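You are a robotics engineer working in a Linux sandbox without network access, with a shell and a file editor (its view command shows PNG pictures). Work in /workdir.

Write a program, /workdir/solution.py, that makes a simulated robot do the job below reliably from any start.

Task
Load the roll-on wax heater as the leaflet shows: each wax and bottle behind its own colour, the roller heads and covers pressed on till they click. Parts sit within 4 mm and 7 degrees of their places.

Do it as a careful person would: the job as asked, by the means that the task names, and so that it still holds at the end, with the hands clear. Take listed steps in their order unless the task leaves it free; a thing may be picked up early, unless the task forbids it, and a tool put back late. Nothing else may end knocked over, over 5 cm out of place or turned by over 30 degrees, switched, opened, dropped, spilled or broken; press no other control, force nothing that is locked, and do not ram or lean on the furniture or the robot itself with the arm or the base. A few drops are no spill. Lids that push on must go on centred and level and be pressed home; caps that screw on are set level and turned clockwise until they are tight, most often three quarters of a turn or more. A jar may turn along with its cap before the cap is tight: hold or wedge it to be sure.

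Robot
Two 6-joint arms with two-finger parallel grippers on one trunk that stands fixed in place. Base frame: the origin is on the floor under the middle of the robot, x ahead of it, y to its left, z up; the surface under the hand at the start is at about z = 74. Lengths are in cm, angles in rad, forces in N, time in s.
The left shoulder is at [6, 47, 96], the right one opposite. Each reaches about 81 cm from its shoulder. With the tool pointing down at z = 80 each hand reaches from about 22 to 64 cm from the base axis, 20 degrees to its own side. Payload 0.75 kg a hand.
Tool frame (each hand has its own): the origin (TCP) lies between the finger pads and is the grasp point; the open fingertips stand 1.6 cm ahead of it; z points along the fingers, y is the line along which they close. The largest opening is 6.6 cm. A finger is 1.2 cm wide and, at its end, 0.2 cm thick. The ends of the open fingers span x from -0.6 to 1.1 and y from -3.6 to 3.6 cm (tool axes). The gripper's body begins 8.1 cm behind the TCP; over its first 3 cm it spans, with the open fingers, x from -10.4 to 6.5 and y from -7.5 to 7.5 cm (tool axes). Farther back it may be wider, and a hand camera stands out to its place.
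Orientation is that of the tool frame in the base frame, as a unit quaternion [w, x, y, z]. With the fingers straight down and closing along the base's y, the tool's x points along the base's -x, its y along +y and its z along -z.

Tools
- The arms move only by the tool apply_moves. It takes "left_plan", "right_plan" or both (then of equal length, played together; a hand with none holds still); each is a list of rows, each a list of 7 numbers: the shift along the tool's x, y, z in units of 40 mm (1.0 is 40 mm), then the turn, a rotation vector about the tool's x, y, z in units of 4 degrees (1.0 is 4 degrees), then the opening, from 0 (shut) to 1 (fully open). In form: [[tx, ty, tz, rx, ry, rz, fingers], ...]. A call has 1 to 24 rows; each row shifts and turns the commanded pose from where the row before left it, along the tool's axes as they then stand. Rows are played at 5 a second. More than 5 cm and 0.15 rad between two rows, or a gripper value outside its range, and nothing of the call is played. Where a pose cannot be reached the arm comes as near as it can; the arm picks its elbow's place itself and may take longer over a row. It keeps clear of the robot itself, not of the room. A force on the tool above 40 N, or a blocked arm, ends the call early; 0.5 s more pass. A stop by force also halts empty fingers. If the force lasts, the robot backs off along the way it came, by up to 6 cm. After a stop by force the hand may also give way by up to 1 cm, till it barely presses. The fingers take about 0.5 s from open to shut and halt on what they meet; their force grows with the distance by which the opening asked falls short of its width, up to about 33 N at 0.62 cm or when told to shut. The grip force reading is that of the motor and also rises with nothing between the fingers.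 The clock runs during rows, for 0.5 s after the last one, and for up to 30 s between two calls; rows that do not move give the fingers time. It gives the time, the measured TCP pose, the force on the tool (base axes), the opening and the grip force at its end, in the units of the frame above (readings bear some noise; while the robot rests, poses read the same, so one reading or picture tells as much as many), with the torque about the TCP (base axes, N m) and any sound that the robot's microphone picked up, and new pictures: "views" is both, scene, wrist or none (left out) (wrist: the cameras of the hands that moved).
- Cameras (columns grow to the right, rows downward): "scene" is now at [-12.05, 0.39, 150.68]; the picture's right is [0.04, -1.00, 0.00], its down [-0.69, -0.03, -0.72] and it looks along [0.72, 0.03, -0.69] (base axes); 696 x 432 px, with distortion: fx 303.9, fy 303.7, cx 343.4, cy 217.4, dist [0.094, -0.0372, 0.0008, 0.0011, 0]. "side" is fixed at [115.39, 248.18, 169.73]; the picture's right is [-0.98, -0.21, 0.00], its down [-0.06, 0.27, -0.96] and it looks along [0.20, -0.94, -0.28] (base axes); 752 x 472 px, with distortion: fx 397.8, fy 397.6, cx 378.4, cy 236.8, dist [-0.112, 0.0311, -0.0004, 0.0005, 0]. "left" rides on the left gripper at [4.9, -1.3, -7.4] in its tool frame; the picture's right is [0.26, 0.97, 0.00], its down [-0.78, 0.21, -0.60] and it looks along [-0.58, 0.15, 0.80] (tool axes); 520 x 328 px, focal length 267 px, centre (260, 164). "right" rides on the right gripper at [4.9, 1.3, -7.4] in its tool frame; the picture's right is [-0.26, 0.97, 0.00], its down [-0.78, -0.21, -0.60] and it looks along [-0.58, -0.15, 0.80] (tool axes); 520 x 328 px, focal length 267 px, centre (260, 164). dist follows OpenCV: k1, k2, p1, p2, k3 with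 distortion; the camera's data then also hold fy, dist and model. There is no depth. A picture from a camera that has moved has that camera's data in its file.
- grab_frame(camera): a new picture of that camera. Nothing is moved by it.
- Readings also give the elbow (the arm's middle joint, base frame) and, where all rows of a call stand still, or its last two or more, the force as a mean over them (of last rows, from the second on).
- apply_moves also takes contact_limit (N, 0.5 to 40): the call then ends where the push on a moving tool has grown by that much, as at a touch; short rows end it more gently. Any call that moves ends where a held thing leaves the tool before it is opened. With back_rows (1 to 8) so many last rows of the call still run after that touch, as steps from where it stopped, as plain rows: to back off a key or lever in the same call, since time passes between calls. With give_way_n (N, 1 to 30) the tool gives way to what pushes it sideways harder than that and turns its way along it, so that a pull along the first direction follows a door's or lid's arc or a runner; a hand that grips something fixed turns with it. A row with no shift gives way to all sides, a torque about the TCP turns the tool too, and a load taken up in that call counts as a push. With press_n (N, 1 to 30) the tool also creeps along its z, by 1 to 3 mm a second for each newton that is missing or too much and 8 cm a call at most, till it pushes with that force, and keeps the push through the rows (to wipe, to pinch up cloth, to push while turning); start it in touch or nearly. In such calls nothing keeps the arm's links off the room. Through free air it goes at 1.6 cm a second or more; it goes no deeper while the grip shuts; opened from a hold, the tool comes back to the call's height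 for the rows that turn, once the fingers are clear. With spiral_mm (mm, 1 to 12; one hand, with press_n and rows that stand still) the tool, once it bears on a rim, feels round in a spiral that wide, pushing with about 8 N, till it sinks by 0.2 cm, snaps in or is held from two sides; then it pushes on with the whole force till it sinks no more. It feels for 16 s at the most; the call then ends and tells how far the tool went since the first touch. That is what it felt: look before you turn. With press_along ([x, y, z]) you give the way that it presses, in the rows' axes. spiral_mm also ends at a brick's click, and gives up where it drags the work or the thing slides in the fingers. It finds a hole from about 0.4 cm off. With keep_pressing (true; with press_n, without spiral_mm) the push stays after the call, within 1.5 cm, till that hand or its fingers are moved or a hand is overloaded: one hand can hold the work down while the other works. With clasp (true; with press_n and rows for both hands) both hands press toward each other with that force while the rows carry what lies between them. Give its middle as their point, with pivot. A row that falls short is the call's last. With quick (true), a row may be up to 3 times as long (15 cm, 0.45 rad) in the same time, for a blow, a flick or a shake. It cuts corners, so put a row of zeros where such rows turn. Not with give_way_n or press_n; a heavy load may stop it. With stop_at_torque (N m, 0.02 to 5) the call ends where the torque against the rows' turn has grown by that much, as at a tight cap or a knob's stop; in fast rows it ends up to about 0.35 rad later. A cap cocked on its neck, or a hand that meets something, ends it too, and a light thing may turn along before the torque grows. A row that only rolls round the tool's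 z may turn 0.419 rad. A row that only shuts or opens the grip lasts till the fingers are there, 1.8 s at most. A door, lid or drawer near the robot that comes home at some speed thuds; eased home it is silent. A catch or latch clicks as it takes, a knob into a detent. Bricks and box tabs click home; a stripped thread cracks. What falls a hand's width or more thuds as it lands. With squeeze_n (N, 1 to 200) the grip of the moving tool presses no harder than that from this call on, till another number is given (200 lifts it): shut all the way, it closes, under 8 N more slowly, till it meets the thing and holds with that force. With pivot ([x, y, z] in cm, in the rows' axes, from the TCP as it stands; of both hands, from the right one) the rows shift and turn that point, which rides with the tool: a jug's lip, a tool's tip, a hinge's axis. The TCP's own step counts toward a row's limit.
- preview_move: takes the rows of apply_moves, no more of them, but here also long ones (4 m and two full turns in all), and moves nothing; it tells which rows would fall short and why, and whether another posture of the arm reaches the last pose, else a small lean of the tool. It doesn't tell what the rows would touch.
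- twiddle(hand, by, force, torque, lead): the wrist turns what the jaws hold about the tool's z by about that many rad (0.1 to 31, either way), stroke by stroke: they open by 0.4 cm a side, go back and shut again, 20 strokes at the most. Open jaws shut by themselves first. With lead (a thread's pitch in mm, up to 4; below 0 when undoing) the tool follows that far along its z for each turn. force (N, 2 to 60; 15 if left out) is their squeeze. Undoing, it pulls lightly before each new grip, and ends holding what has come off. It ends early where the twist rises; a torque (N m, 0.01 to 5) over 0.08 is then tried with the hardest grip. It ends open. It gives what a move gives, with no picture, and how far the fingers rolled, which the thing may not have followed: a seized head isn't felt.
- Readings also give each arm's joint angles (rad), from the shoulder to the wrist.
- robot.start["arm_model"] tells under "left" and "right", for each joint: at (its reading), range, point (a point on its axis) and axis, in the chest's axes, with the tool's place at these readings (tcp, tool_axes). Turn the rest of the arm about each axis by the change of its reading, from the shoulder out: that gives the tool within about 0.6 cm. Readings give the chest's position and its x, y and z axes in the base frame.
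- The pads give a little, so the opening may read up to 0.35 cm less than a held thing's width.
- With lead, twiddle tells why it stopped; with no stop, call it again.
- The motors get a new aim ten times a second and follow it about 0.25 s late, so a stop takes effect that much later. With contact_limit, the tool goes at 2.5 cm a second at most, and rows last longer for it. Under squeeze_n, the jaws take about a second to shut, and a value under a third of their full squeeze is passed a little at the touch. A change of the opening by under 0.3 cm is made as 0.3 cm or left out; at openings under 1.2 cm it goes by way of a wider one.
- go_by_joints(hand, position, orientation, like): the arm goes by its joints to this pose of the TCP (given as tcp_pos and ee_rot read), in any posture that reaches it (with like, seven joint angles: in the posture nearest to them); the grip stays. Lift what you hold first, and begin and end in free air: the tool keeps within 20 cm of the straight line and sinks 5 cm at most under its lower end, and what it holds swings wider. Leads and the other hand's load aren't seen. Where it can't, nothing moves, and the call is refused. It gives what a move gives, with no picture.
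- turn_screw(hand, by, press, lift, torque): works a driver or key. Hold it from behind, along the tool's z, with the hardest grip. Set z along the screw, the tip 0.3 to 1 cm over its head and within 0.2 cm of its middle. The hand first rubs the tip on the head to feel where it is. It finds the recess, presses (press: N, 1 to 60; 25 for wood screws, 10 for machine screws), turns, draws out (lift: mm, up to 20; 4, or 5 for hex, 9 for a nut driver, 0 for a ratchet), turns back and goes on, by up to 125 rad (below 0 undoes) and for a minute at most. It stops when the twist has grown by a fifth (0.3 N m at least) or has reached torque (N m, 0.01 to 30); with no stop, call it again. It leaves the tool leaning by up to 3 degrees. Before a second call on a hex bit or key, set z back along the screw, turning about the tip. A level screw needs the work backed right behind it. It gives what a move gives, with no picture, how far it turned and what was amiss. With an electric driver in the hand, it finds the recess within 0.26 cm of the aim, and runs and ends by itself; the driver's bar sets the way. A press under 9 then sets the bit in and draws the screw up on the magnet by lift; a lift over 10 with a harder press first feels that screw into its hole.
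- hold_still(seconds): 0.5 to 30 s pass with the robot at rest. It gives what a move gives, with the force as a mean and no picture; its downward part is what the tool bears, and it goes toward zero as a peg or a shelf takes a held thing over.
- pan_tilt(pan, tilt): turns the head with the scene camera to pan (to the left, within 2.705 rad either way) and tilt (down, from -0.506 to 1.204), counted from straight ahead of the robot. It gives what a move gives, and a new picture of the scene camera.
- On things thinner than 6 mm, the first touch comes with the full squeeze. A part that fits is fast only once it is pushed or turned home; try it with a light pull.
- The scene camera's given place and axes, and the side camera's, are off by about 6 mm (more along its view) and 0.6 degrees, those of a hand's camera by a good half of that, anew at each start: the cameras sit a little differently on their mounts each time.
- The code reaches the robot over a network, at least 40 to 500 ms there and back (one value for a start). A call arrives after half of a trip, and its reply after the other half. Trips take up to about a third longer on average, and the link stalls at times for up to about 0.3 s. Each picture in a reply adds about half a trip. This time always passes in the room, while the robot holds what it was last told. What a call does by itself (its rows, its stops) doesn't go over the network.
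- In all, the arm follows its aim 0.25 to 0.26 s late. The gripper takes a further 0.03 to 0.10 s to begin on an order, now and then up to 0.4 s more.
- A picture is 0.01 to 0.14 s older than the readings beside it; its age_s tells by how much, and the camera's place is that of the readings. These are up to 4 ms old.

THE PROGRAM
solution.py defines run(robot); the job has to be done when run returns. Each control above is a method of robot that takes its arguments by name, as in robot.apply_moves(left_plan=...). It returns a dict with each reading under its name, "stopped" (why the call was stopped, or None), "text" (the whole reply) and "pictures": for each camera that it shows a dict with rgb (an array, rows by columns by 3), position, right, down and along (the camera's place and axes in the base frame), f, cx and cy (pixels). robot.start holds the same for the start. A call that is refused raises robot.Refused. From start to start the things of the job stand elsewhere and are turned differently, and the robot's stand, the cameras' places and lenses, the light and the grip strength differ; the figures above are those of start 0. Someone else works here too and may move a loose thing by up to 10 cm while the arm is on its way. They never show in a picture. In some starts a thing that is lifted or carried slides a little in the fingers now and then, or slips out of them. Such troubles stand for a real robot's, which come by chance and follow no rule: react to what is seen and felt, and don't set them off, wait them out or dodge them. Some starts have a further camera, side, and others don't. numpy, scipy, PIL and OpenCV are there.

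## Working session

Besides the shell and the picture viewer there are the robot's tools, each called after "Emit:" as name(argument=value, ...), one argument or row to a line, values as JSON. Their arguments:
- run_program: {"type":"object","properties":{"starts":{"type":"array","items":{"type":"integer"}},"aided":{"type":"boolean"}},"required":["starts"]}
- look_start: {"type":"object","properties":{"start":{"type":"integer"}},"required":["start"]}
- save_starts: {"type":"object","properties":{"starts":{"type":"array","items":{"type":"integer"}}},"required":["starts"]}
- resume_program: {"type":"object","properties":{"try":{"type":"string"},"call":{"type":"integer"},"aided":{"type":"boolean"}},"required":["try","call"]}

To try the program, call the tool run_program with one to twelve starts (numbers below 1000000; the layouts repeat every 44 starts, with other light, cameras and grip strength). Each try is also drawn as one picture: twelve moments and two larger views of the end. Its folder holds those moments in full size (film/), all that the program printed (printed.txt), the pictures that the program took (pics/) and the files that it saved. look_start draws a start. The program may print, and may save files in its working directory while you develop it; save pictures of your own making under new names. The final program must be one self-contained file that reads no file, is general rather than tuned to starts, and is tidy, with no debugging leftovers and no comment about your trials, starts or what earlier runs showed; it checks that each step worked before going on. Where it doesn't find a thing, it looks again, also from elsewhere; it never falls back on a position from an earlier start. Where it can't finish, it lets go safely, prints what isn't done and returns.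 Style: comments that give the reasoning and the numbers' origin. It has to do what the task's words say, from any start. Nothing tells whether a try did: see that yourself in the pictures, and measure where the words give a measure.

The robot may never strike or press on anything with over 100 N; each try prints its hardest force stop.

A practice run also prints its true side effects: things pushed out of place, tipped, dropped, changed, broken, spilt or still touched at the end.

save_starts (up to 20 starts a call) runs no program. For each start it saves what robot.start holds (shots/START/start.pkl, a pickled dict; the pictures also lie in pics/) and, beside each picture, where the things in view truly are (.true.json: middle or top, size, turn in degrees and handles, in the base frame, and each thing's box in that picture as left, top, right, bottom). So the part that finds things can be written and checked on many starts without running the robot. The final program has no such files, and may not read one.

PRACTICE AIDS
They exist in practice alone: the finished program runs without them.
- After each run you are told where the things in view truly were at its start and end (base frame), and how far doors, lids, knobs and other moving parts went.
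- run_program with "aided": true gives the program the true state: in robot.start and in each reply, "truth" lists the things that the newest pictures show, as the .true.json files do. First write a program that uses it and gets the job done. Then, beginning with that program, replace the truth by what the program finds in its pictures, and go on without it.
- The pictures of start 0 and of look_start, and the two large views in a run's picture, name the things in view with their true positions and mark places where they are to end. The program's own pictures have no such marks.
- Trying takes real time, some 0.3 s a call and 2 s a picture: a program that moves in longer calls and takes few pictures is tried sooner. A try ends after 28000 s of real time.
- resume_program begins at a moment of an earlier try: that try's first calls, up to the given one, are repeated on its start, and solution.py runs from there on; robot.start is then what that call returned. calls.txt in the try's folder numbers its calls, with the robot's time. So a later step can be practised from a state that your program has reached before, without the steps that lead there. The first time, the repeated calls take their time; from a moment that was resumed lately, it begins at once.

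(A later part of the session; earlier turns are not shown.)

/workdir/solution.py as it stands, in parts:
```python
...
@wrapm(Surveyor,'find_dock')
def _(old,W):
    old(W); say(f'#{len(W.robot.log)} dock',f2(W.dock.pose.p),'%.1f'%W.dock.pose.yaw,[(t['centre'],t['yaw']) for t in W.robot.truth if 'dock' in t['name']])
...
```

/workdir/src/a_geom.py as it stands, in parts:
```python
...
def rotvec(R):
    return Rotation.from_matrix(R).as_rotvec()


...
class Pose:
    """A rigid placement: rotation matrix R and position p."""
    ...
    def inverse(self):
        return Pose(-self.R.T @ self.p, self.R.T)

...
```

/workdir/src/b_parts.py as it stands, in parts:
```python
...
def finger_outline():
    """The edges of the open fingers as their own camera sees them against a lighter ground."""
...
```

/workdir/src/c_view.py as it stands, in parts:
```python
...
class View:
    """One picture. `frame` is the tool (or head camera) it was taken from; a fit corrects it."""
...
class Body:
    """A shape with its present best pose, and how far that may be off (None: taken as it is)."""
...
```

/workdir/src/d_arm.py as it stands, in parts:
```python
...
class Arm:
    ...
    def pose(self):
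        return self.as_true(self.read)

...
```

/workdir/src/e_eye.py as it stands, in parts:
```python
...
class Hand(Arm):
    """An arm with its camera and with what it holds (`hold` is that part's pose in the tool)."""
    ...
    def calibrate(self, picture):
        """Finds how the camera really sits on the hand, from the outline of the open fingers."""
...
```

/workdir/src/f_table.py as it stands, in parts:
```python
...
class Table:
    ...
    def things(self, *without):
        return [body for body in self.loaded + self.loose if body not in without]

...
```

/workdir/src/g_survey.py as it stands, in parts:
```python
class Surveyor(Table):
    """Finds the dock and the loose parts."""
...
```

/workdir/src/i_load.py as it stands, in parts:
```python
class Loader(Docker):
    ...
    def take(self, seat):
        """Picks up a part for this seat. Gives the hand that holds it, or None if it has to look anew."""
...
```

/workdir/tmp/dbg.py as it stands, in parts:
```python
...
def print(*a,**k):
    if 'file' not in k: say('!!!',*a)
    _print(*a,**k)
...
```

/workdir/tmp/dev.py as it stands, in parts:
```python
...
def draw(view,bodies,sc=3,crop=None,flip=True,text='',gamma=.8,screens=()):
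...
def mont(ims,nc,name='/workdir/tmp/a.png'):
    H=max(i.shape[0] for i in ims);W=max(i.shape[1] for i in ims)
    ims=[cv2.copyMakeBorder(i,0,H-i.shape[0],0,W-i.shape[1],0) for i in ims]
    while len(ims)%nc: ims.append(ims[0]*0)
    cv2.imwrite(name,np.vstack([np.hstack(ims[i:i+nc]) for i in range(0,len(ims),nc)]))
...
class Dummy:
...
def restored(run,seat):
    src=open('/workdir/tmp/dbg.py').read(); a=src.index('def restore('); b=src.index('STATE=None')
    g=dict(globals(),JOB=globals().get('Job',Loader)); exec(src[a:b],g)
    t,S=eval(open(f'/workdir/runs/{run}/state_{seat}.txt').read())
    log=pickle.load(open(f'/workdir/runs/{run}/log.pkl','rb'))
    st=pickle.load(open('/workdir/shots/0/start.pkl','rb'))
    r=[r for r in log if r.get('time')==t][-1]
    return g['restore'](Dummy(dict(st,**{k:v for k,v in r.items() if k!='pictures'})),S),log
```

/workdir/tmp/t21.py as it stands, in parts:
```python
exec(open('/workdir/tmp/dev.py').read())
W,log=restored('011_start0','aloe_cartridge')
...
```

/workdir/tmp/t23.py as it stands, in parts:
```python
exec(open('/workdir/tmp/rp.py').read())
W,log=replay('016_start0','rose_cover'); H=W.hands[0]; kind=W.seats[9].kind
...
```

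```bash
cd /workdir; sed -i 's/^def _(old,W):$/def _(old,W,*a,**k):/; s/    old(W); say(f.#{len(W.robot.log)} dock/    old(W,*a,**k); say(f'"'"'#{len(W.robot.log)} dock/' tmp/dbg.py; grep -n -A2 "'find_dock'" tmp/dbg.py | cut -c1-120
cat > tmp/v.sh <<'E'
#!/bin/bash
# short debug view
cut -c1-${W:-175} runs/$1/debug.txt | grep -v "confirm True" | awk '!/ miss / || /heard/ || $(NF-2)+0>14' | sed 's/| chg.*//' | grep -v '^  File\|^    [~^a-zA-Z]'
E
chmod +x tmp/v.sh; for s in 1 2 4; do echo == $s; tmp/v.sh 017_start$s | tail -22; done; ls -la --time-style=full-iso runs/017_start*/debug.txt
```

```text
64:@wrapm(Surveyor,'find_dock')
65-def _(old,W,*a,**k):
66-    old(W,*a,**k); say(f'#{len(W.robot.log)} dock',f2(W.dock.pose.p),'%.1f'%W.dock.pose.yaw,[(t['centre'],t['yaw']) f
== 1
#13 survey [('[56.14 31.50]', 0.85), ('[42.45 32.26]', 0.84), ('[49.27 31.62]', 0.84), ('[58.04 -44.36]', 0.83), ('[44.29 -44.51]', 0.82), ('[51.19 -44.30]', 0.82), ('[63.24 3
#27 dock [28.07 -0.67 74.00] -88.4 [([28.2, 0.3, 75.7], -89.0)]
#27 SEAT honey hand piece t 122.0 cpu 51
  plan [49.27 31.62 74.48] ('left', 180, 0, 0)
   #38 v2 mid [-7.68 0.56 9.55] foot [-7.71 0.40 5.31] yaw 1.7 lean 2.2 sup 0.74/167 true mid [-7.80 0.34 9.40] yaw 1 tilt 2 
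   #43 v1 mid [-7.98 0.66 8.26] foot [-7.99 0.71 4.01] yaw -0.3 lean 0.6 sup 0.82/82 true mid [-7.99 0.64 8.30] yaw 0 tilt 1 
      #47 l miss r[-0.02 0.08 -0.26] p[0.02 0.07 0.01] F [2.10 -3.70 14.80] w 3.72 
   #53 v2 mid [-8.07 0.75 5.70] foot [-8.03 0.71 1.45] yaw -0.1 lean 0.7 sup 0.69/156 true mid [-8.09 0.74 5.60] yaw 0 tilt 0 
#53 SEAT rose hand piece t 194.1 cpu 55
  plan [56.47 31.26 74.59] ('left', 0, 0, 0)
   #65 v2 mid [0.46 0.53 14.27] foot [0.45 0.44 10.02] yaw 0.6 lean 1.2 sup 0.80/145 true mid [0.41 0.49 14.20] yaw 0 tilt 1 
   #70 v1 mid [0.14 0.69 8.43] foot [0.16 0.72 4.18] yaw -0.5 lean 0.5 sup 0.81/80 true mid [0.11 0.70 8.50] yaw 0 tilt 1 
   #80 v2 mid [-0.03 0.74 5.67] foot [0.01 0.71 1.42] yaw 0.0 lean 0.7 sup 0.75/147 true mid [-0.09 0.80 5.60] yaw 0 tilt 0 
#80 SEAT aloe hand piece t 265.0 cpu 60
  plan [63.43 31.79 74.46] ('left', 180, -10, 0)
!!! aloe hand piece: the left hand has no free way
Traceback (most recent call last):
TypeError: _() got an unexpected keyword argument 'keep'

!!! TypeError("_() got an unexpected keyword argument 'keep'")
== 2
   #66 v2 mid [-8.03 0.80 5.63] foot [-8.03 0.81 1.38] yaw 0.1 lean 0.2 sup 0.80/159 true mid [-8.03 0.82 5.60] yaw 0 tilt 0 
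#66 SEAT rose hand piece t 208.7 cpu 49
  plan [59.94 36.48 74.42] ('left', 0, 0, 0)
   #78 v2 mid [-0.10 0.38 14.30] foot [0.13 0.45 10.05] yaw 1.4 lean 3.2 sup 0.82/143 true mid [-0.11 0.30 14.20] yaw 1 tilt 3 
   #83 v1 mid [0.02 0.66 8.13] foot [0.01 0.68 3.88] yaw -0.4 lean 0.3 sup 0.84/78 true mid [0.08 0.70 8.20] yaw 0 tilt 0 
      #87 l miss r[0.37 -0.10 -0.20] p[-0.12 0.13 -0.04] F [0.10 -0.70 14.30] w 3.73 
   #93 v2 mid [-0.06 0.71 5.60] foot [-0.05 0.72 1.35] yaw -0.0 lean 0.2 sup 0.82/146 true mid [-0.02 0.70 5.60] yaw 0 tilt 0 
#93 SEAT aloe hand piece t 275.4 cpu 54
  plan [66.82 36.20 74.41] ('left', 180, -10, 12)
   #106 v2 mid [7.48 0.31 14.62] foot [7.38 -0.14 10.40] yaw 3.0 lean 6.3 sup 0.80/152 true mid [7.59 0.47 14.70] yaw 3 tilt 6 
   #111 v1 mid [7.77 0.66 7.55] foot [7.73 0.65 3.30] yaw 0.4 lean 0.5 sup 0.80/75 true mid [7.78 0.77 7.60] yaw 1 tilt 1 
      #115 l miss r[-0.04 -0.03 -0.31] p[-0.02 0.05 -0.01] F [0.70 -1.80 14.70] w 3.8 
   #121 v2 mid [7.96 0.78 5.59] foot [7.97 0.81 1.34] yaw -0.1 lean 0.4 sup 0.81/155 true mid [7.98 0.78 5.60] yaw 0 tilt 0 
#121 SEAT aloe cartridge t 345.8 cpu 59
  plan [54.19 -39.32 74.41] ('right', 0, 0, 0)
!!! aloe cartridge: the left hand has no free way
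Traceback (most recent call last):
TypeError: _() got an unexpected keyword argument 'keep'

!!! TypeError("_() got an unexpected keyword argument 'keep'")
== 4
#3 dock [53.89 2.39 74.00] 65.6 [([55.0, 2.8, 75.7], 66.0)]
#13 survey [('[50.45 -33.93]', 0.85), ('[48.24 32.23]', 0.83), ('[41.69 32.80]', 0.82), ('[55.08 31.43]', 0.82), ('[57.22 -33.82]', 0.77), ('[57.12 -23.27]', 0.77), ('[43.48 -
#24 dock [45.23 1.15 74.00] 56.3 [([46.3, 1.5, 75.7], 57.0)]
  #30 TROUBLE the left arm stopped: stopped in row 23 (left hand): the held thing left the tool; the commanded pose is now the measured one 
!!! the left arm stopped: stopped in row 23 (left hand): the held thing left the tool; the commanded pose is now the measured one
#34 dock [41.03 2.88 74.00] 17.0 [([42.1, 3.2, 75.7], 17.0)]
#47 dock [27.08 -0.28 74.00] -89.4 [([28.0, -0.1, 75.7], -89.0)]
#47 SEAT honey hand piece t 171.8 cpu 66
  plan [49.46 42.91 74.43] ('left', 0, 0, 0)
  #50 confirm False r[0.00 0.00 0.00] p[0.00 0.00 0.00] err [-0.01 -0.03 -0.42] [0.29 1.47 -0.90]
!!! honey hand piece: the hand piece is no longer where it was
Traceback (most recent call last):
TypeError: _() got an unexpected keyword argument 'keep'

!!! TypeError("_() got an unexpected keyword argument 'keep'")
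-rw-r--r-- 1 agent agent  4994 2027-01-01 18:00:37.576981975 +0000 runs/017_start1/debug.txt
-rw-r--r-- 1 agent agent  7455 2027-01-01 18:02:28.973452680 +0000 runs/017_start2/debug.txt
-rw-r--r-- 1 agent agent 27657 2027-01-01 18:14:42.037022345 +0000 runs/017_start3/debug.txt
-rw-r--r-- 1 agent agent  2075 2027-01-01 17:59:31.422342978 +0000 runs/017_start4/debug.txt
-rw-r--r-- 1 agent agent 21646 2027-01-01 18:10:06.037009151 +0000 runs/017_start5/debug.txt
-rw-r--r-- 1 agent agent  8656 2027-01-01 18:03:27.586848410 +0000 runs/017_start6/debug.txt
```

```bash
cd /workdir && for s in 5 6; do echo == $s; cut -c1-175 runs/017_start$s/debug.txt | awk '!/ miss / || /heard/ || $(NF-2)+0>14' | sed 's/| chg.*//' | grep -v '^  File\|^    [~^a-zA-Z]' | tail -16 | head -11; done; echo; grep confirm runs/017_start4/debug.txt; tmp/v.sh 017_start3 | tail -62
```

```text
== 5
      #300 r miss r[0.30 -0.28 0.01] p[-0.09 0.13 0.24] F [0.40 -0.80 17.40] w 2.32 
      #301 r miss r[0.31 -0.11 -0.05] p[-0.06 0.06 -0.11] F [1.60 1.60 21.10] w 2.32 {'heard': 'snap'}
   #307 v2 mid [-7.93 0.74 13.15] foot [-7.93 0.75 11.75] yaw -0.6 lean 0.4 sup 0.77/63 true mid [-7.89 0.84 13.20] yaw -1 tilt 3 
#307 SEAT aloe cover t 729.3 cpu 94
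  plan [48.34 25.92 74.42] ('left', 0, 10, 0)
  #309 confirm True r[0.00 0.00 0.83] p[-0.11 0.04 0.06] err [-0.04 -0.46 0.13] [0.62 -0.13 -0.55]
  #310 confirm True r[-0.01 0.01 0.21] p[0.15 0.31 -0.00] err [-0.05 -0.49 0.14] [1.23 1.94 -0.69]
   #319 v1 mid [8.17 1.31 18.25] foot [8.26 1.32 15.32] yaw -1.2 lean 1.8 sup 0.59/38 true mid [9.12 0.84 18.20] yaw 1 tilt 6 
  #321 TROUBLE the left arm stopped: stopped in row 5 (left hand): the force on the tool changed by as much as was asked; the commanded pose now lies on the row's line, as far
!!! aloe cover: the left arm stopped: stopped in row 5 (left hand): the force on the tool changed by as much as was asked; the commanded pose now lies on the row's line, as fa
Traceback (most recent call last):
== 6
   #122 v1 mid [8.08 0.73 8.31] foot [8.10 0.77 4.06] yaw -0.3 lean 0.7 sup 0.81/81 true mid [8.22 0.86 8.40] yaw 0 tilt 0 
   #128 v2 mid [8.13 0.81 8.23] foot [8.13 0.84 3.98] yaw -0.1 lean 0.3 sup 0.79/151 true mid [8.22 0.96 8.20] yaw 0 tilt 0 
      #130 l miss r[-0.46 -0.00 0.06] p[0.01 -0.06 1.47] F [-6.00 14.10 22.10] w 3.71 
      #132 l miss r[0.38 0.24 -0.35] p[-0.21 0.10 -0.08] F [-0.20 1.10 28.10] w 3.74 
   #138 v2 mid [7.98 0.69 5.59] foot [7.99 0.70 1.34] yaw -0.1 lean 0.2 sup 0.78/156 true mid [8.01 0.76 5.60] yaw 0 tilt 0 
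#138 SEAT aloe cartridge t 434.8 cpu 75
  plan [50.97 -33.84 74.39] ('right', 0, 0, 0)
  #139 confirm True r[-0.00 -0.00 0.06] p[-1.89 -0.17 0.02] err [-1.35 0.43 -1.46] [0.91 3.56 -1.60]
  #140 confirm True r[0.01 0.09 0.02] p[0.07 -0.05 0.03] err [-1.34 0.42 -1.48] [0.95 3.57 -1.60]
!!! aloe cartridge: the fingers missed the cartridge (opening 1.4 cm)
Traceback (most recent call last):

  #48 confirm True r[0.09 -0.01 1.41] p[0.04 0.65 -0.02] err [-0.01 -0.03 -0.26] [-0.51 1.88 -0.34]
  #49 confirm True r[-0.01 0.08 -2.56] p[0.01 0.20 -0.08] err [-0.01 -0.03 -0.42] [0.29 1.47 -0.90]
  #50 confirm False r[0.00 0.00 0.00] p[0.00 0.00 0.00] err [-0.01 -0.03 -0.42] [0.29 1.47 -0.90]
      #204 r miss r[0.04 -0.07 0.27] p[0.04 -0.08 -0.07] F [1.80 2.80 27.50] w 2.34 
      #205 r miss r[0.04 -0.07 0.27] p[0.04 -0.09 -0.07] F [-0.40 -1.00 27.70] w 2.34 
   #211 v2 mid [0.11 0.81 7.18] foot [0.06 0.78 1.88] yaw -0.0 lean 0.6 sup 0.75/58 true mid [0.10 0.80 7.20] yaw 0 tilt 1 
#211 SEAT aloe roller head t 550.6 cpu 85
  plan [43.91 -29.32 74.41] ('right', 0, 0, 0)
   #221 v2 mid [8.15 0.40 16.56] foot [8.15 0.42 15.16] yaw 0.0 lean 1.1 sup 0.81/49 true mid [8.20 0.70 16.50] yaw 1 tilt 1 
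   #226 v1 mid [8.06 0.89 14.64] foot [8.05 0.89 13.24] yaw 0.1 lean 0.4 sup 0.83/22 true mid [8.00 1.10 14.70] yaw 1 tilt 2 
      #228 r miss r[0.11 -0.08 -0.44] p[0.00 0.04 0.41] F [-0.50 -2.60 15.20] w 2.31 
      #229 r miss r[0.36 -0.15 -0.45] p[0.00 0.01 0.28] F [-0.10 -1.00 17.50] w 2.31 
      #230 r miss r[0.03 0.00 -0.52] p[-0.02 -0.01 -0.05] F [0.00 1.80 19.50] w 2.31 {'heard': 'snap'}
   #236 v2 mid [8.07 0.84 13.09] foot [8.07 0.82 11.69] yaw 0.0 lean 0.8 sup 0.84/61 true mid [8.00 1.00 13.10] yaw 0 tilt 2 
#236 SEAT rose roller head t 611.4 cpu 90
  plan [51.01 -29.83 74.38] ('right', 0, 0, 0)
   #247 v2 mid [0.12 0.51 16.28] foot [0.16 0.51 14.88] yaw -0.1 lean 1.6 sup 0.81/51 true mid [0.10 0.70 16.30] yaw 1 tilt 3 
   #252 v1 mid [0.13 0.88 14.71] foot [0.12 0.88 13.31] yaw -0.0 lean 0.3 sup 0.84/24 true mid [0.10 1.00 14.80] yaw 1 tilt 2 
      #255 r miss r[0.28 -0.00 0.01] p[-0.02 0.17 0.31] F [0.60 0.70 17.40] w 2.31 
      #256 r miss r[0.28 -0.00 0.01] p[-0.04 0.12 0.22] F [0.30 0.50 20.50] w 2.31 
      #257 r miss r[-0.12 0.24 0.02] p[-0.04 0.02 -0.21] F [1.10 1.50 25.40] w 2.31 {'heard': 'snap'}
   #263 v2 mid [0.09 0.67 13.05] foot [0.08 0.65 11.65] yaw -0.1 lean 0.6 sup 0.82/49 true mid [0.00 0.80 13.10] yaw 1 tilt 0 
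#263 SEAT honey roller head t 674.5 cpu 95
  plan [57.86 -29.85 74.45] ('right', 0, -18, 0)
   #274 v2 mid [-7.88 0.35 16.03] foot [-7.87 0.36 14.63] yaw -0.1 lean 0.4 sup 0.82/49 true mid [-7.90 0.50 16.00] yaw 1 tilt 2 
   #279 v1 mid [-8.10 0.72 14.40] foot [-8.10 0.72 13.00] yaw 0.1 lean 0.2 sup 0.82/24 true mid [-8.20 0.80 14.50] yaw 1 tilt 2 
      #282 r miss r[0.38 -0.03 -0.03] p[0.09 0.01 0.28] F [-0.70 1.80 19.70] w 2.27 
      #283 r miss r[0.23 -0.22 0.11] p[0.08 0.01 0.24] F [-0.60 -1.40 22.70] w 2.27 
      #284 r miss r[-0.01 -0.49 0.25] p[0.11 -0.05 -0.08] F [-1.10 -1.80 25.10] w 2.29 {'heard': 'snap'}
   #290 v2 mid [-7.97 0.78 13.07] foot [-7.98 0.76 11.67] yaw 1.2 lean 0.9 sup 0.84/61 true mid [-8.10 0.80 13.10] yaw 2 tilt 2 
#290 SEAT aloe cover t 737.9 cpu 101
  plan [42.25 24.01 74.40] ('left', 180, -18, 0)
   #298 v1 mid [8.55 0.48 20.42] foot [8.60 0.38 17.50] yaw 1.1 lean 2.1 sup 0.84/30 true mid [8.60 0.70 20.40] yaw 2 tilt 3 
   #303 v1 mid [8.20 0.74 13.00] foot [8.19 0.74 10.07] yaw -0.8 lean 0.2 sup 0.81/31 true mid [8.10 0.90 13.10] yaw 1 tilt 1 
      #306 l miss r[-0.16 -0.16 -0.35] p[0.03 -0.05 -0.04] F [0.90 -2.70 17.30] w 3.68 {'heard': 'snap'}
   #312 v2 mid [8.02 0.70 12.10] foot [7.98 0.70 9.17] yaw 1.1 lean 0.8 sup 0.73/114 true mid [8.00 0.80 12.20] yaw 1 tilt 0 
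#312 SEAT rose cover t 791.3 cpu 105
  plan [49.19 24.56 74.40] ('left', 180, 0, 0)
   #320 v1 mid [0.43 0.62 18.95] foot [0.30 0.64 16.02] yaw 0.4 lean 2.6 sup 0.78/40 true mid [0.40 0.80 19.00] yaw 0 tilt 4 
   #325 v1 mid [0.14 0.86 13.27] foot [0.12 0.80 10.35] yaw -0.5 lean 1.2 sup 0.77/41 true mid [0.10 0.90 13.40] yaw 0 tilt 2 
      #328 l miss r[-0.06 -0.16 0.25] p[0.05 -0.04 -0.01] F [-1.10 3.40 14.40] w 3.68 {'heard': 'snap'}
   #334 v2 mid [0.03 0.67 12.11] foot [0.05 0.66 9.19] yaw 0.6 lean 0.4 sup 0.75/128 true mid [0.00 0.80 12.20] yaw 1 tilt 0 
#334 SEAT honey cover t 841.2 cpu 108
  plan [55.92 24.76 74.31] ('left', 180, 0, 0)
   #342 v1 mid [-7.73 0.62 19.87] foot [-7.81 0.54 16.95] yaw -0.1 lean 2.3 sup 0.83/40 true mid [-7.80 0.70 20.10] yaw 0 tilt 3 
   #347 v1 mid [-8.06 0.78 13.46] foot [-8.06 0.80 10.54] yaw -0.0 lean 0.6 sup 0.79/38 true mid [-8.00 0.90 13.50] yaw 1 tilt 1 
      #350 l miss r[-0.02 -0.40 -0.11] p[-0.02 -0.01 0.10] F [-0.90 0.80 16.70] w 3.68 
      #351 l miss r[0.06 -0.32 -0.20] p[-0.03 0.02 -0.02] F [0.90 -1.70 23.20] w 3.68 {'heard': 'snap'}
   #357 v2 mid [-7.94 0.74 12.12] foot [-7.94 0.73 9.20] yaw 0.2 lean 0.2 sup 0.75/127 true mid [-8.00 0.80 12.20] yaw 1 tilt 0 
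#357 SEAT blue bottle t 893.3 cpu 113
  plan [41.70 36.09 74.49] ('left', 0, -10, 0)
   #367 v2 mid [-14.19 0.59 20.72] foot [-14.24 0.58 15.99] yaw -0.0 lean 0.6 sup 0.83/73 true mid [-14.10 0.80 20.70] yaw -90 tilt 1 
   #372 v1 mid [-14.67 0.92 8.50] foot [-14.64 0.90 3.77] yaw -0.3 lean 0.5 sup 0.84/31 true mid [-14.60 1.00 8.50] yaw -89 tilt 1 
      #375 l miss r[0.20 -0.09 0.02] p[-0.02 0.01 0.12] F [-1.30 1.20 15.10] w 2.95 
   #381 v2 mid [-14.71 0.77 6.14] foot [-14.73 0.82 1.42] yaw 0.2 lean 0.7 sup 0.80/62 true mid [-14.70 0.80 6.20] yaw -89 tilt 0 
#381 SEAT purple bottle t 954.6 cpu 119
  plan [43.76 -40.89 74.36] ('right', 30, 10, 0)
   #392 v2 mid [15.90 0.52 20.94] foot [15.82 0.50 16.22] yaw -29.6 lean 0.9 sup 0.78/69 true mid [15.70 0.70 21.00] yaw 83 tilt 0 
   #397 v1 mid [14.38 0.53 8.44] foot [14.42 0.58 3.72] yaw -29.7 lean 0.7 sup 0.78/21 true mid [14.50 0.90 8.00] yaw 82 tilt 1 
      #399 r miss r[0.44 0.04 -0.44] p[-0.06 0.22 0.46] F [-2.70 -2.60 16.00] w 2.94 
      #400 r miss r[0.52 -0.04 -0.44] p[-0.05 0.21 0.45] F [-4.50 -2.20 20.00] w 2.95 
      #401 r miss r[0.60 0.04 -0.35] p[-0.05 0.21 0.45] F [-2.60 -2.10 24.60] w 2.94 
      #402 r miss r[0.60 0.04 -0.35] p[-0.05 0.20 0.44] F [-3.00 -1.80 24.70] w 2.95 
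      #403 r miss r[0.52 -0.05 -0.28] p[-0.05 0.20 0.43] F [-2.20 -1.50 30.20] w 2.95 
   #409 v2 mid [14.67 0.76 6.14] foot [14.69 0.80 1.41] yaw -30.3 lean 0.5 sup 0.81/61 true mid [14.60 0.90 6.20] yaw 81 tilt 0 
```

```bash
cd /workdir && cat > tmp/rp.py <<'E'
exec(open('/workdir/tmp/dev.py').read())
def replay(run,seat):
    W,log=restored(run,seat)
    t,S=eval(open(f'/workdir/runs/{run}/state_{seat}.txt').read())
    idx=[i for i,r in enumerate(log) if r.get('time')==t]
    class Replay:
        def __init__(s): s.i=idx[-1]+1 if idx else 0; s.Refused=Exception
        def __getattr__(s,n):
            def f(**k):
                while log[s.i]['call']!=n: s.i+=1
                r=log[s.i]; s.i+=1; s.last=r; return r
            return f
    W.robot=Replay()
    for h in W.hands: h.robot=W.robot
    return W,log
oldv=Hand.view
def v(h,r=None):
    h.lastview=oldv(h,r); return h.lastview
Hand.view=v
def f2(v): return '['+' '.join('%.2f'%x for x in np.ravel(v))+']'
def tw(t): return 'r'+f2(np.degrees(t[:3]))+' p'+f2(t[3:])
def seat_of(W,name): return [x for x in W.seats if x.name==name.replace('_',' ')][0]
E
cat > tmp/t30.py <<'E'
exec(open('/workdir/tmp/rp.py').read())
ims=[]
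old=Surveyor.confirm
def c(W,hand,reply,part):
    v0=oldv(hand,reply); ims.append(draw(v0,W.things(),1.5,text='before'))
    r=old(W,hand,reply,part); ims.append(draw(hand.lastview,W.things(),1.5,text=str(r)))
    print(r,f2(part.pose.p),'%.1f'%part.pose.yaw,f2(hand.error[0]),f2(np.degrees(rotvec(hand.error[1])))); return r
Surveyor.confirm=c
for run,seat in zip(sys.argv[1::2],sys.argv[2::2]):
    W,log=replay(run,seat)
    for h in W.hands: print(h.name,[(f2(e[0]),f2(np.degrees(rotvec(e[1])))) for q,e in h.errors[:8]])
    try: W.take(seat_of(W,seat))
    except Exception as e: print(repr(e))
mont(ims,2)
E
python3 tmp/t30.py 017_start6 aloe_cartridge 017_start4 honey_hand_piece
```

```text
left [('[0.00 0.00 0.00]', '[0.00 0.00 0.00]'), ('[0.11 -0.10 0.50]', '[4.32 3.68 -1.51]'), ('[0.22 -0.30 0.34]', '[4.93 3.01 -2.46]'), ('[0.11 -0.26 0.39]', '[5.08 1.85 -2.40]'), ('[0.07 -0.25 -0.14]', '[5.02 -0.65 -1.96]'), ('[0.12 -0.21 0.32]', '[0.46 -5.05 -4.77]'), ('[0.20 -0.21 0.73]', '[-0.72 -4.78 -5.44]'), ('[0.01 -0.21 0.03]', '[2.71 -3.74 -4.87]')]
right [('[0.00 0.00 0.00]', '[0.00 0.00 0.00]'), ('[0.04 -0.21 -0.96]', '[3.60 -1.34 0.04]'), ('[0.13 -0.44 -1.63]', '[4.53 -1.25 -0.11]'), ('[0.25 -0.48 -1.79]', '[4.03 -0.12 -0.02]'), ('[0.32 -0.47 -1.52]', '[4.19 1.23 0.24]'), ('[0.84 0.72 -0.30]', '[2.33 0.22 -3.08]'), ('[-0.85 0.38 -1.71]', '[-2.50 1.40 -0.70]'), ('[-1.43 0.56 -1.72]', '[-1.48 3.00 -0.93]')]
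True [49.09 -34.02 74.41] 86.2 [-1.35 0.43 -1.46] [0.91 3.56 -1.60]
True [49.16 -34.07 74.45] 86.2 [-1.34 0.42 -1.48] [0.95 3.57 -1.60]
Trouble('the fingers missed the cartridge (opening 1.4 cm)')
left [('[0.00 0.00 0.00]', '[0.00 0.00 0.00]'), ('[-0.19 -0.12 -0.51]', '[1.83 1.53 -0.76]'), ('[-0.24 -0.03 -0.37]', '[2.86 1.07 -0.58]'), ('[-0.27 -0.09 -0.84]', '[1.27 0.23 -1.20]'), ('[-0.25 -0.12 -0.96]', '[1.19 -0.92 -0.20]'), ('[-0.30 -0.18 -0.70]', '[-0.75 2.16 -1.75]'), ('[-0.28 -0.18 -0.69]', '[-0.94 2.07 -1.94]'), ('[-0.39 -0.30 -0.75]', '[0.32 1.38 -1.94]')]
right [('[0.00 0.00 0.00]', '[0.00 0.00 0.00]'), ('[-0.19 -0.04 0.02]', '[0.39 2.52 -0.08]'), ('[-0.21 -0.15 -0.15]', '[-0.72 1.96 -0.42]'), ('[-0.25 -0.09 -0.39]', '[-0.23 1.32 -0.54]'), ('[-0.30 -0.14 -0.12]', '[-0.62 0.80 -0.99]'), ('[-0.38 -0.26 -0.22]', '[-0.08 0.40 -0.09]'), ('[-0.35 -0.29 -0.13]', '[0.05 0.43 0.56]')]
True [49.50 43.56 74.40] 80.8 [-0.01 -0.03 -0.26] [-0.51 1.88 -0.34]
True [49.51 43.76 74.32] 78.3 [-0.01 -0.03 -0.42] [0.29 1.47 -0.90]
False [49.51 43.76 74.32] 78.3 [-0.01 -0.03 -0.42] [0.29 1.47 -0.90]
Trouble('the hand piece is no longer where it was')
```

View /workdir/tmp/a.png

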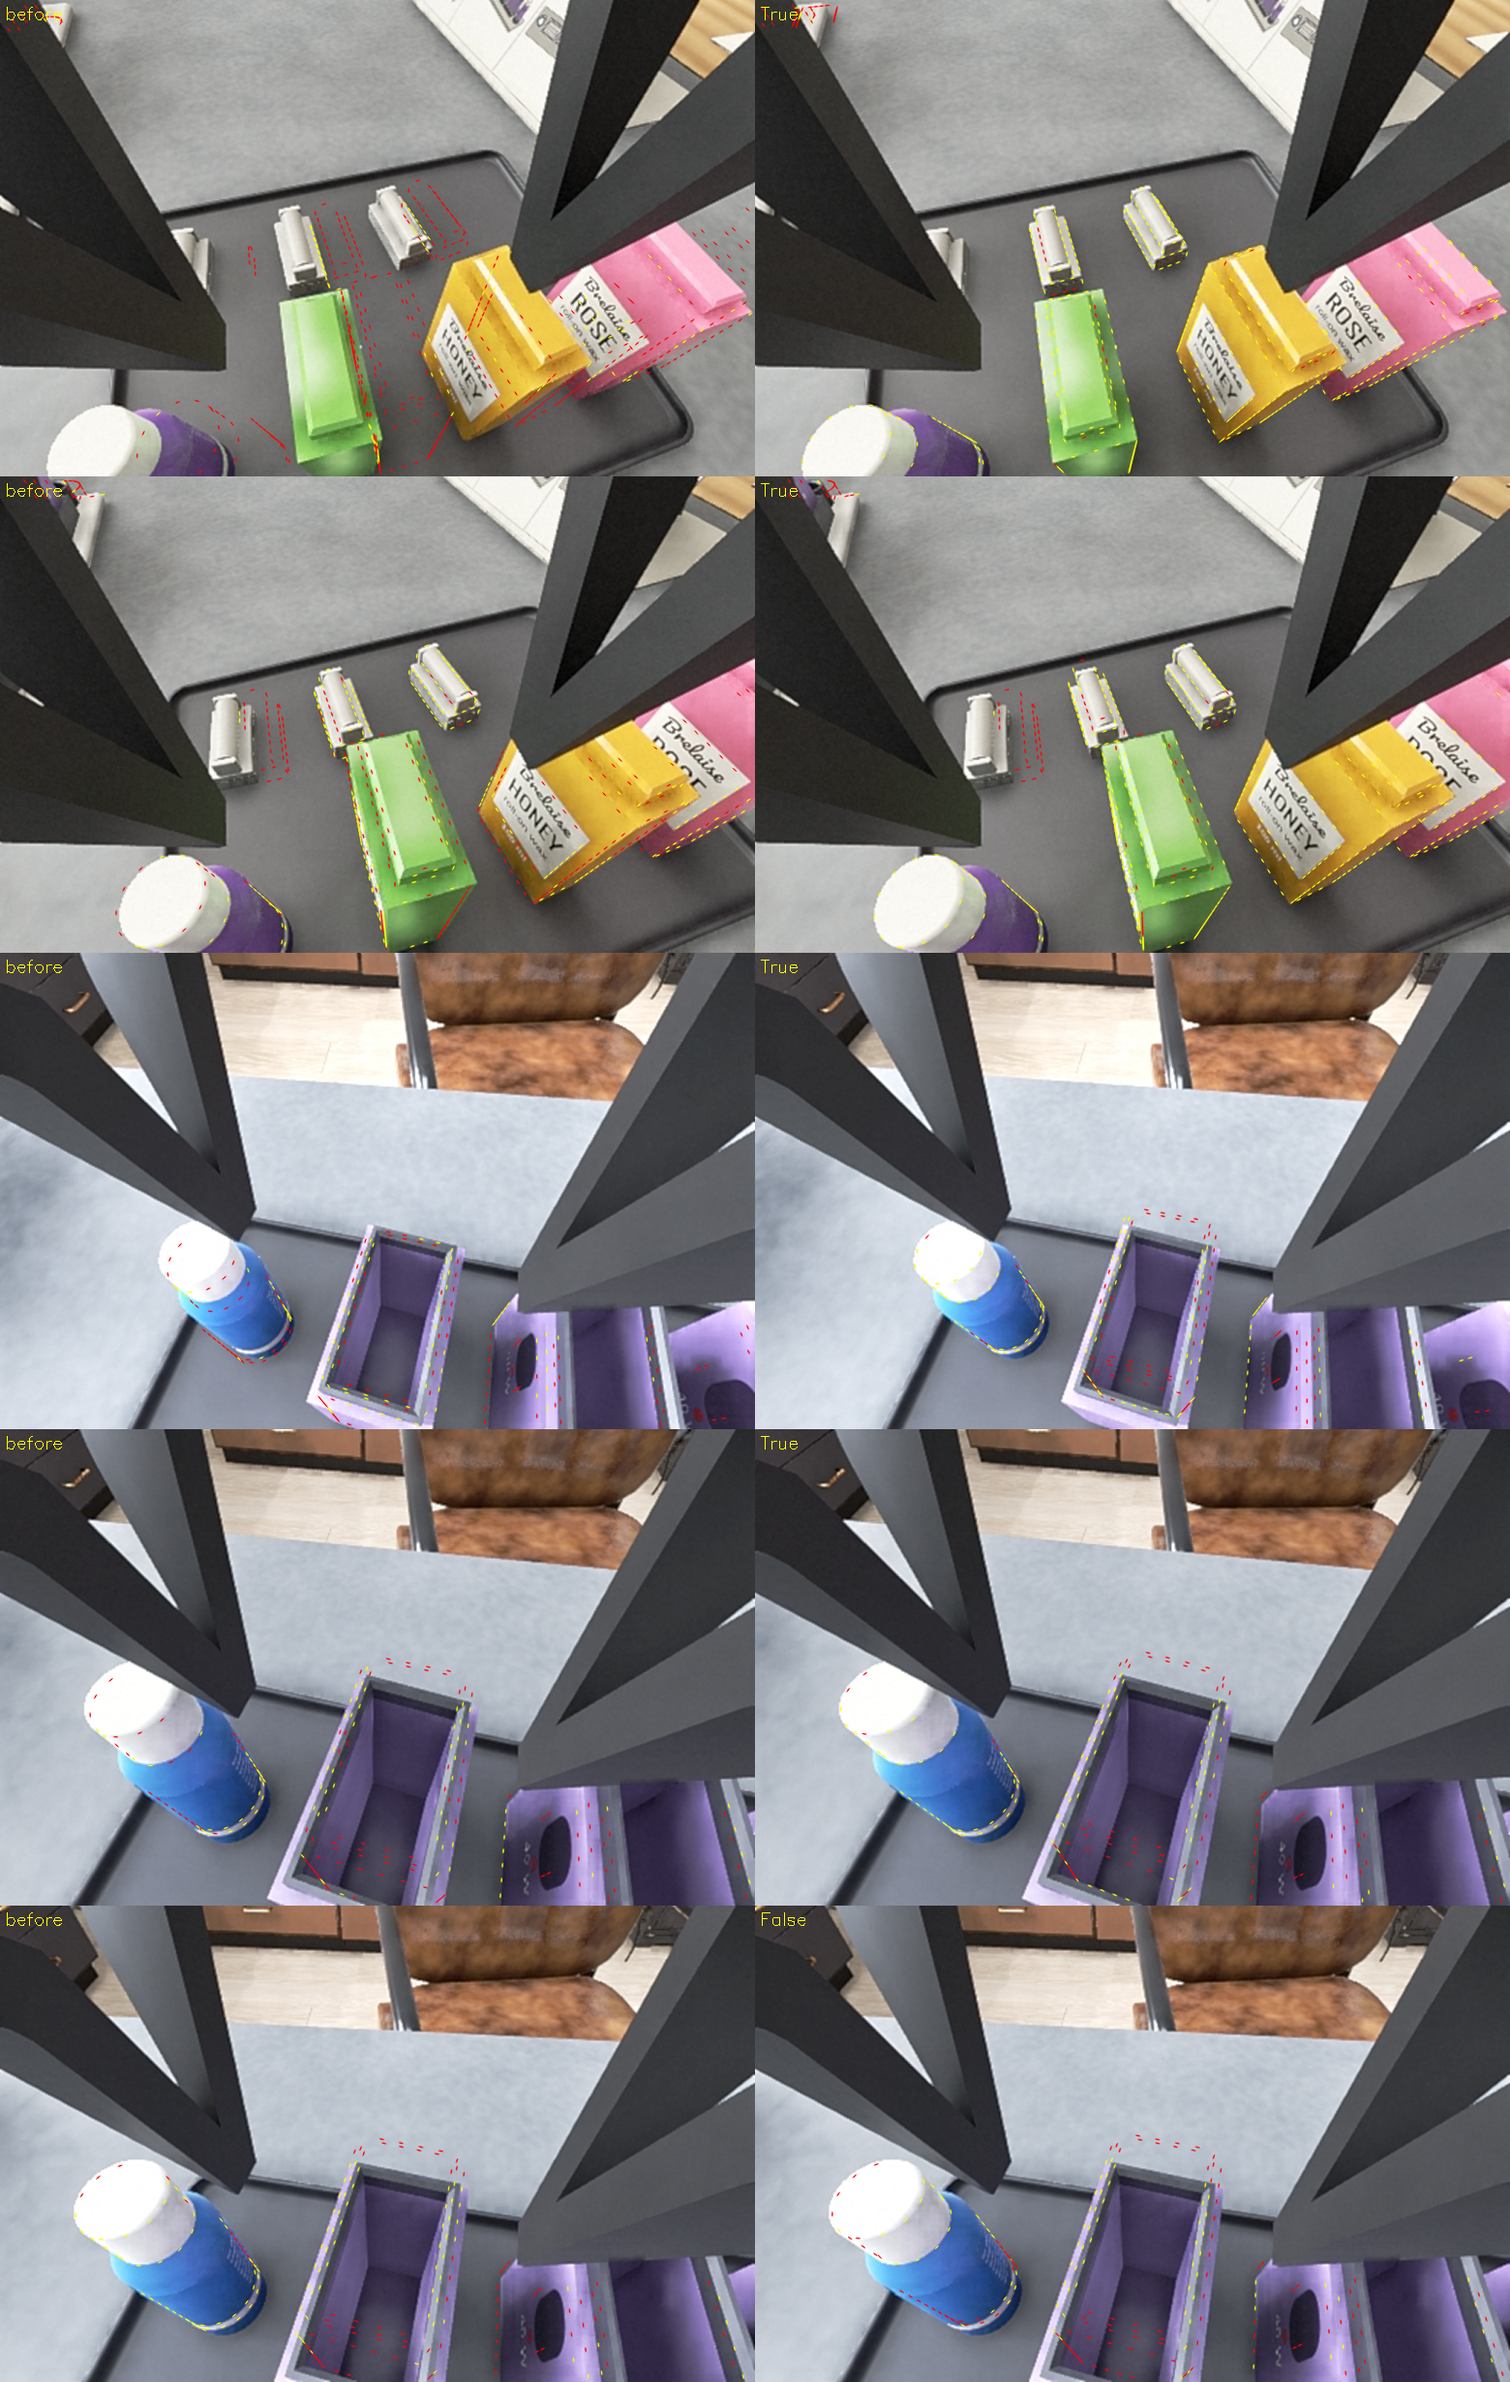

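```bash
cd /workdir && cat > tmp/t31.py <<'E'
exec(open('/workdir/tmp/rp.py').read())
import os
rows=[];ims=[]
for s in range(40):
    st=pickle.load(open(f'shots/{s}/start.pkl','rb')); out=f'{s:2d}'
    for n in ('left','right'):
        h=Hand(Dummy(st),n); nom=View(st['pictures'][n],h.read,None).mount
        h.calibrate(st['pictures'][n]); d=(nom.inverse()*h.mount)
        t=np.r_[np.degrees(rotvec(d.R)),d.p]; rows.append(t)
        out+=f' | r{f2(t[:3])} p{f2(t[3:])} {h.mount_support:.2f}'
    print(out)
print(np.mean(rows,0),np.std(rows,0))
E
python3 tmp/t31.py
```

```text
 0 | r[0.88 -0.74 -0.60] p[0.16 -0.29 -0.54] 0.74 | r[0.36 1.21 0.90] p[0.23 0.06 0.18] 0.64
 1 | r[0.89 -0.88 -0.74] p[0.02 -0.35 0.18] 0.82 | r[0.14 0.80 0.75] p[-0.32 0.27 -0.06] 0.84
 2 | r[-0.08 -0.38 -0.80] p[-0.16 0.51 -0.46] 0.80 | r[-0.19 0.32 0.19] p[-0.68 0.30 -0.22] 0.74
 3 | r[-0.04 -0.97 -0.71] p[0.01 -0.06 0.33] 0.69 | r[0.76 0.73 0.81] p[-0.13 0.09 -0.17] 0.70
 4 | r[0.01 -0.72 0.32] p[0.53 0.27 0.11] 0.63 | r[0.18 0.96 0.82] p[-0.12 0.21 0.42] 0.77
 5 | r[0.75 -0.90 -0.49] p[0.27 -0.29 -0.01] 0.72 | r[0.22 0.65 0.58] p[-0.21 -0.05 0.16] 0.80
 6 | r[0.32 -0.60 -0.28] p[0.53 -0.03 0.27] 0.71 | r[-0.22 0.66 0.52] p[0.24 0.24 0.04] 0.44
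 7 | r[0.68 -0.73 -0.59] p[0.13 -0.28 0.11] 0.80 | r[0.55 0.69 0.29] p[-0.28 0.17 -0.43] 0.81
 8 | r[0.31 -0.88 -0.89] p[0.21 0.04 -0.46] 0.80 | r[0.37 0.84 0.43] p[-0.21 0.11 0.14] 0.78
 9 | r[0.32 -1.06 -0.71] p[0.06 -0.04 0.53] 0.77 | r[-0.14 0.70 1.13] p[-0.18 0.36 0.20] 0.76
10 | r[0.18 -1.10 -0.45] p[0.09 0.19 -0.13] 0.78 | r[0.61 0.49 0.73] p[-0.29 0.13 -0.53] 0.80
11 | r[0.26 -0.55 0.19] p[0.51 0.20 0.16] 0.57 | r[-0.47 0.93 0.61] p[-0.28 0.38 0.03] 0.80
12 | r[0.28 -1.03 -0.66] p[0.15 -0.15 -0.20] 0.77 | r[0.04 0.82 0.58] p[-0.31 0.39 0.04] 0.65
13 | r[0.84 -1.09 -0.50] p[0.01 -0.01 -0.33] 0.82 | r[0.49 0.40 0.17] p[-0.59 0.24 0.01] 0.83
14 | r[0.42 -0.58 -0.75] p[0.43 -0.10 0.02] 0.68 | r[0.49 0.48 0.39] p[-0.38 0.07 -0.31] 0.77
15 | r[0.29 -0.76 -0.24] p[0.18 0.19 -0.07] 0.73 | r[0.55 0.54 0.56] p[-0.17 -0.05 -0.31] 0.66
16 | r[0.23 -0.82 -0.58] p[0.23 0.13 0.31] 0.83 | r[0.34 1.23 0.52] p[0.23 0.01 -0.08] 0.83
17 | r[0.14 -0.68 -0.37] p[0.18 -0.01 -0.35] 0.75 | r[1.12 0.19 0.19] p[-0.79 -0.40 -0.49] 0.81
18 | r[0.28 -0.70 -0.85] p[0.14 -0.01 -0.41] 0.77 | r[0.51 0.76 0.35] p[-0.24 -0.08 0.04] 0.80
19 | r[0.29 -0.72 -0.50] p[0.48 -0.09 0.18] 0.72 | r[0.26 0.47 0.73] p[-0.45 0.15 -0.39] 0.71
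20 | r[0.19 -0.58 0.96] p[0.51 0.27 -0.37] 0.54 | r[0.45 1.10 0.36] p[-0.09 0.03 -0.11] 0.73
21 | r[0.38 -0.57 -0.34] p[0.45 -0.01 0.11] 0.79 | r[-0.12 1.00 0.74] p[-0.12 0.20 0.19] 0.79
22 | r[-0.06 -0.79 -0.11] p[0.22 0.46 -0.27] 0.74 | r[0.55 0.92 0.22] p[-0.30 -0.18 0.05] 0.72
23 | r[0.19 -0.59 -0.72] p[0.23 0.34 -0.71] 0.75 | r[0.55 0.92 0.25] p[-0.09 0.04 0.02] 0.74
24 | r[0.04 -1.22 -0.42] p[0.03 0.12 0.35] 0.81 | r[0.44 1.01 0.50] p[-0.20 0.06 0.03] 0.82
25 | r[0.45 -1.32 -1.00] p[-0.38 -0.32 0.13] 0.57 | r[0.10 0.80 0.79] p[-0.04 0.01 0.15] 0.63
26 | r[0.23 -0.78 -0.69] p[0.44 -0.03 -0.12] 0.84 | r[0.34 0.68 0.51] p[-0.38 0.21 0.14] 0.82
27 | r[0.46 -0.74 -0.25] p[0.20 -0.03 0.55] 0.86 | r[0.28 0.89 0.38] p[-0.20 0.12 -0.08] 0.84
28 | r[0.42 -1.01 -0.65] p[0.17 -0.32 0.35] 0.80 | r[0.42 0.67 0.69] p[-0.36 0.08 0.19] 0.79
29 | r[0.30 -1.04 -0.37] p[-0.03 0.19 -0.21] 0.82 | r[-0.55 0.99 0.46] p[-0.16 0.08 0.75] 0.81
30 | r[-0.03 -0.38 -0.35] p[0.47 0.19 0.26] 0.69 | r[-0.10 0.52 0.39] p[-0.27 0.32 0.26] 0.76
31 | r[0.08 -0.88 -0.48] p[0.23 0.06 0.36] 0.69 | r[0.43 0.85 0.49] p[-0.33 0.09 0.21] 0.81
32 | r[0.50 -0.76 -0.30] p[0.19 -0.14 -0.20] 0.75 | r[0.20 0.65 0.93] p[-0.16 0.00 -0.08] 0.83
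33 | r[0.61 -0.53 -0.52] p[0.56 -0.18 0.08] 0.81 | r[0.21 0.86 0.41] p[-0.18 0.01 0.09] 0.84
34 | r[0.30 -0.70 -0.50] p[0.31 -0.07 0.25] 0.83 | r[-0.24 0.47 0.58] p[-0.54 0.06 0.61] 0.80
35 | r[0.76 -1.08 -0.84] p[-0.02 -0.07 -0.40] 0.80 | r[0.72 0.79 0.52] p[-0.31 -0.13 -0.43] 0.81
36 | r[0.29 -0.52 -0.12] p[0.43 0.01 -0.42] 0.83 | r[-0.05 0.89 0.40] p[-0.30 0.34 0.61] 0.78
37 | r[0.38 -0.57 -0.40] p[0.41 -0.06 -0.04] 0.82 | r[0.35 1.00 0.58] p[-0.15 0.10 -0.37] 0.82
38 | r[-0.10 -1.01 -0.10] p[0.33 0.32 -0.28] 0.82 | r[0.60 0.84 0.75] p[0.07 -0.01 -0.70] 0.78
39 | r[0.19 -0.87 -0.42] p[0.18 -0.22 0.42] 0.68 | r[0.54 0.75 0.55] p[-0.28 0.30 -0.42] 0.74
[ 0.3  -0.02  0.05 -0.    0.06 -0.02] [0.3  0.81 0.58 0.31 0.2  0.32]
```

```bash
cd /workdir && cat > tmp/t32.py <<'E'
exec(open('/workdir/tmp/rp.py').read())
ims=[]
for s,n in ((6,'right'),(20,'left'),(25,'left'),(11,'left'),(0,'right'),(27,'left')):
    st=pickle.load(open(f'shots/{s}/start.pkl','rb'))
    h=Hand(Dummy(st),n); h.calibrate(st['pictures'][n]); v=View(st['pictures'][n],h.read,None); v.frame=h.mount; v.mount=Pose()
    ims.append(draw(v,[Body(finger_outline(),Pose())],2,text=f'{s} {n} {h.mount_support:.2f}'))
mont(ims,2)
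E
python3 tmp/t32.py
```

```text
(no output)
```

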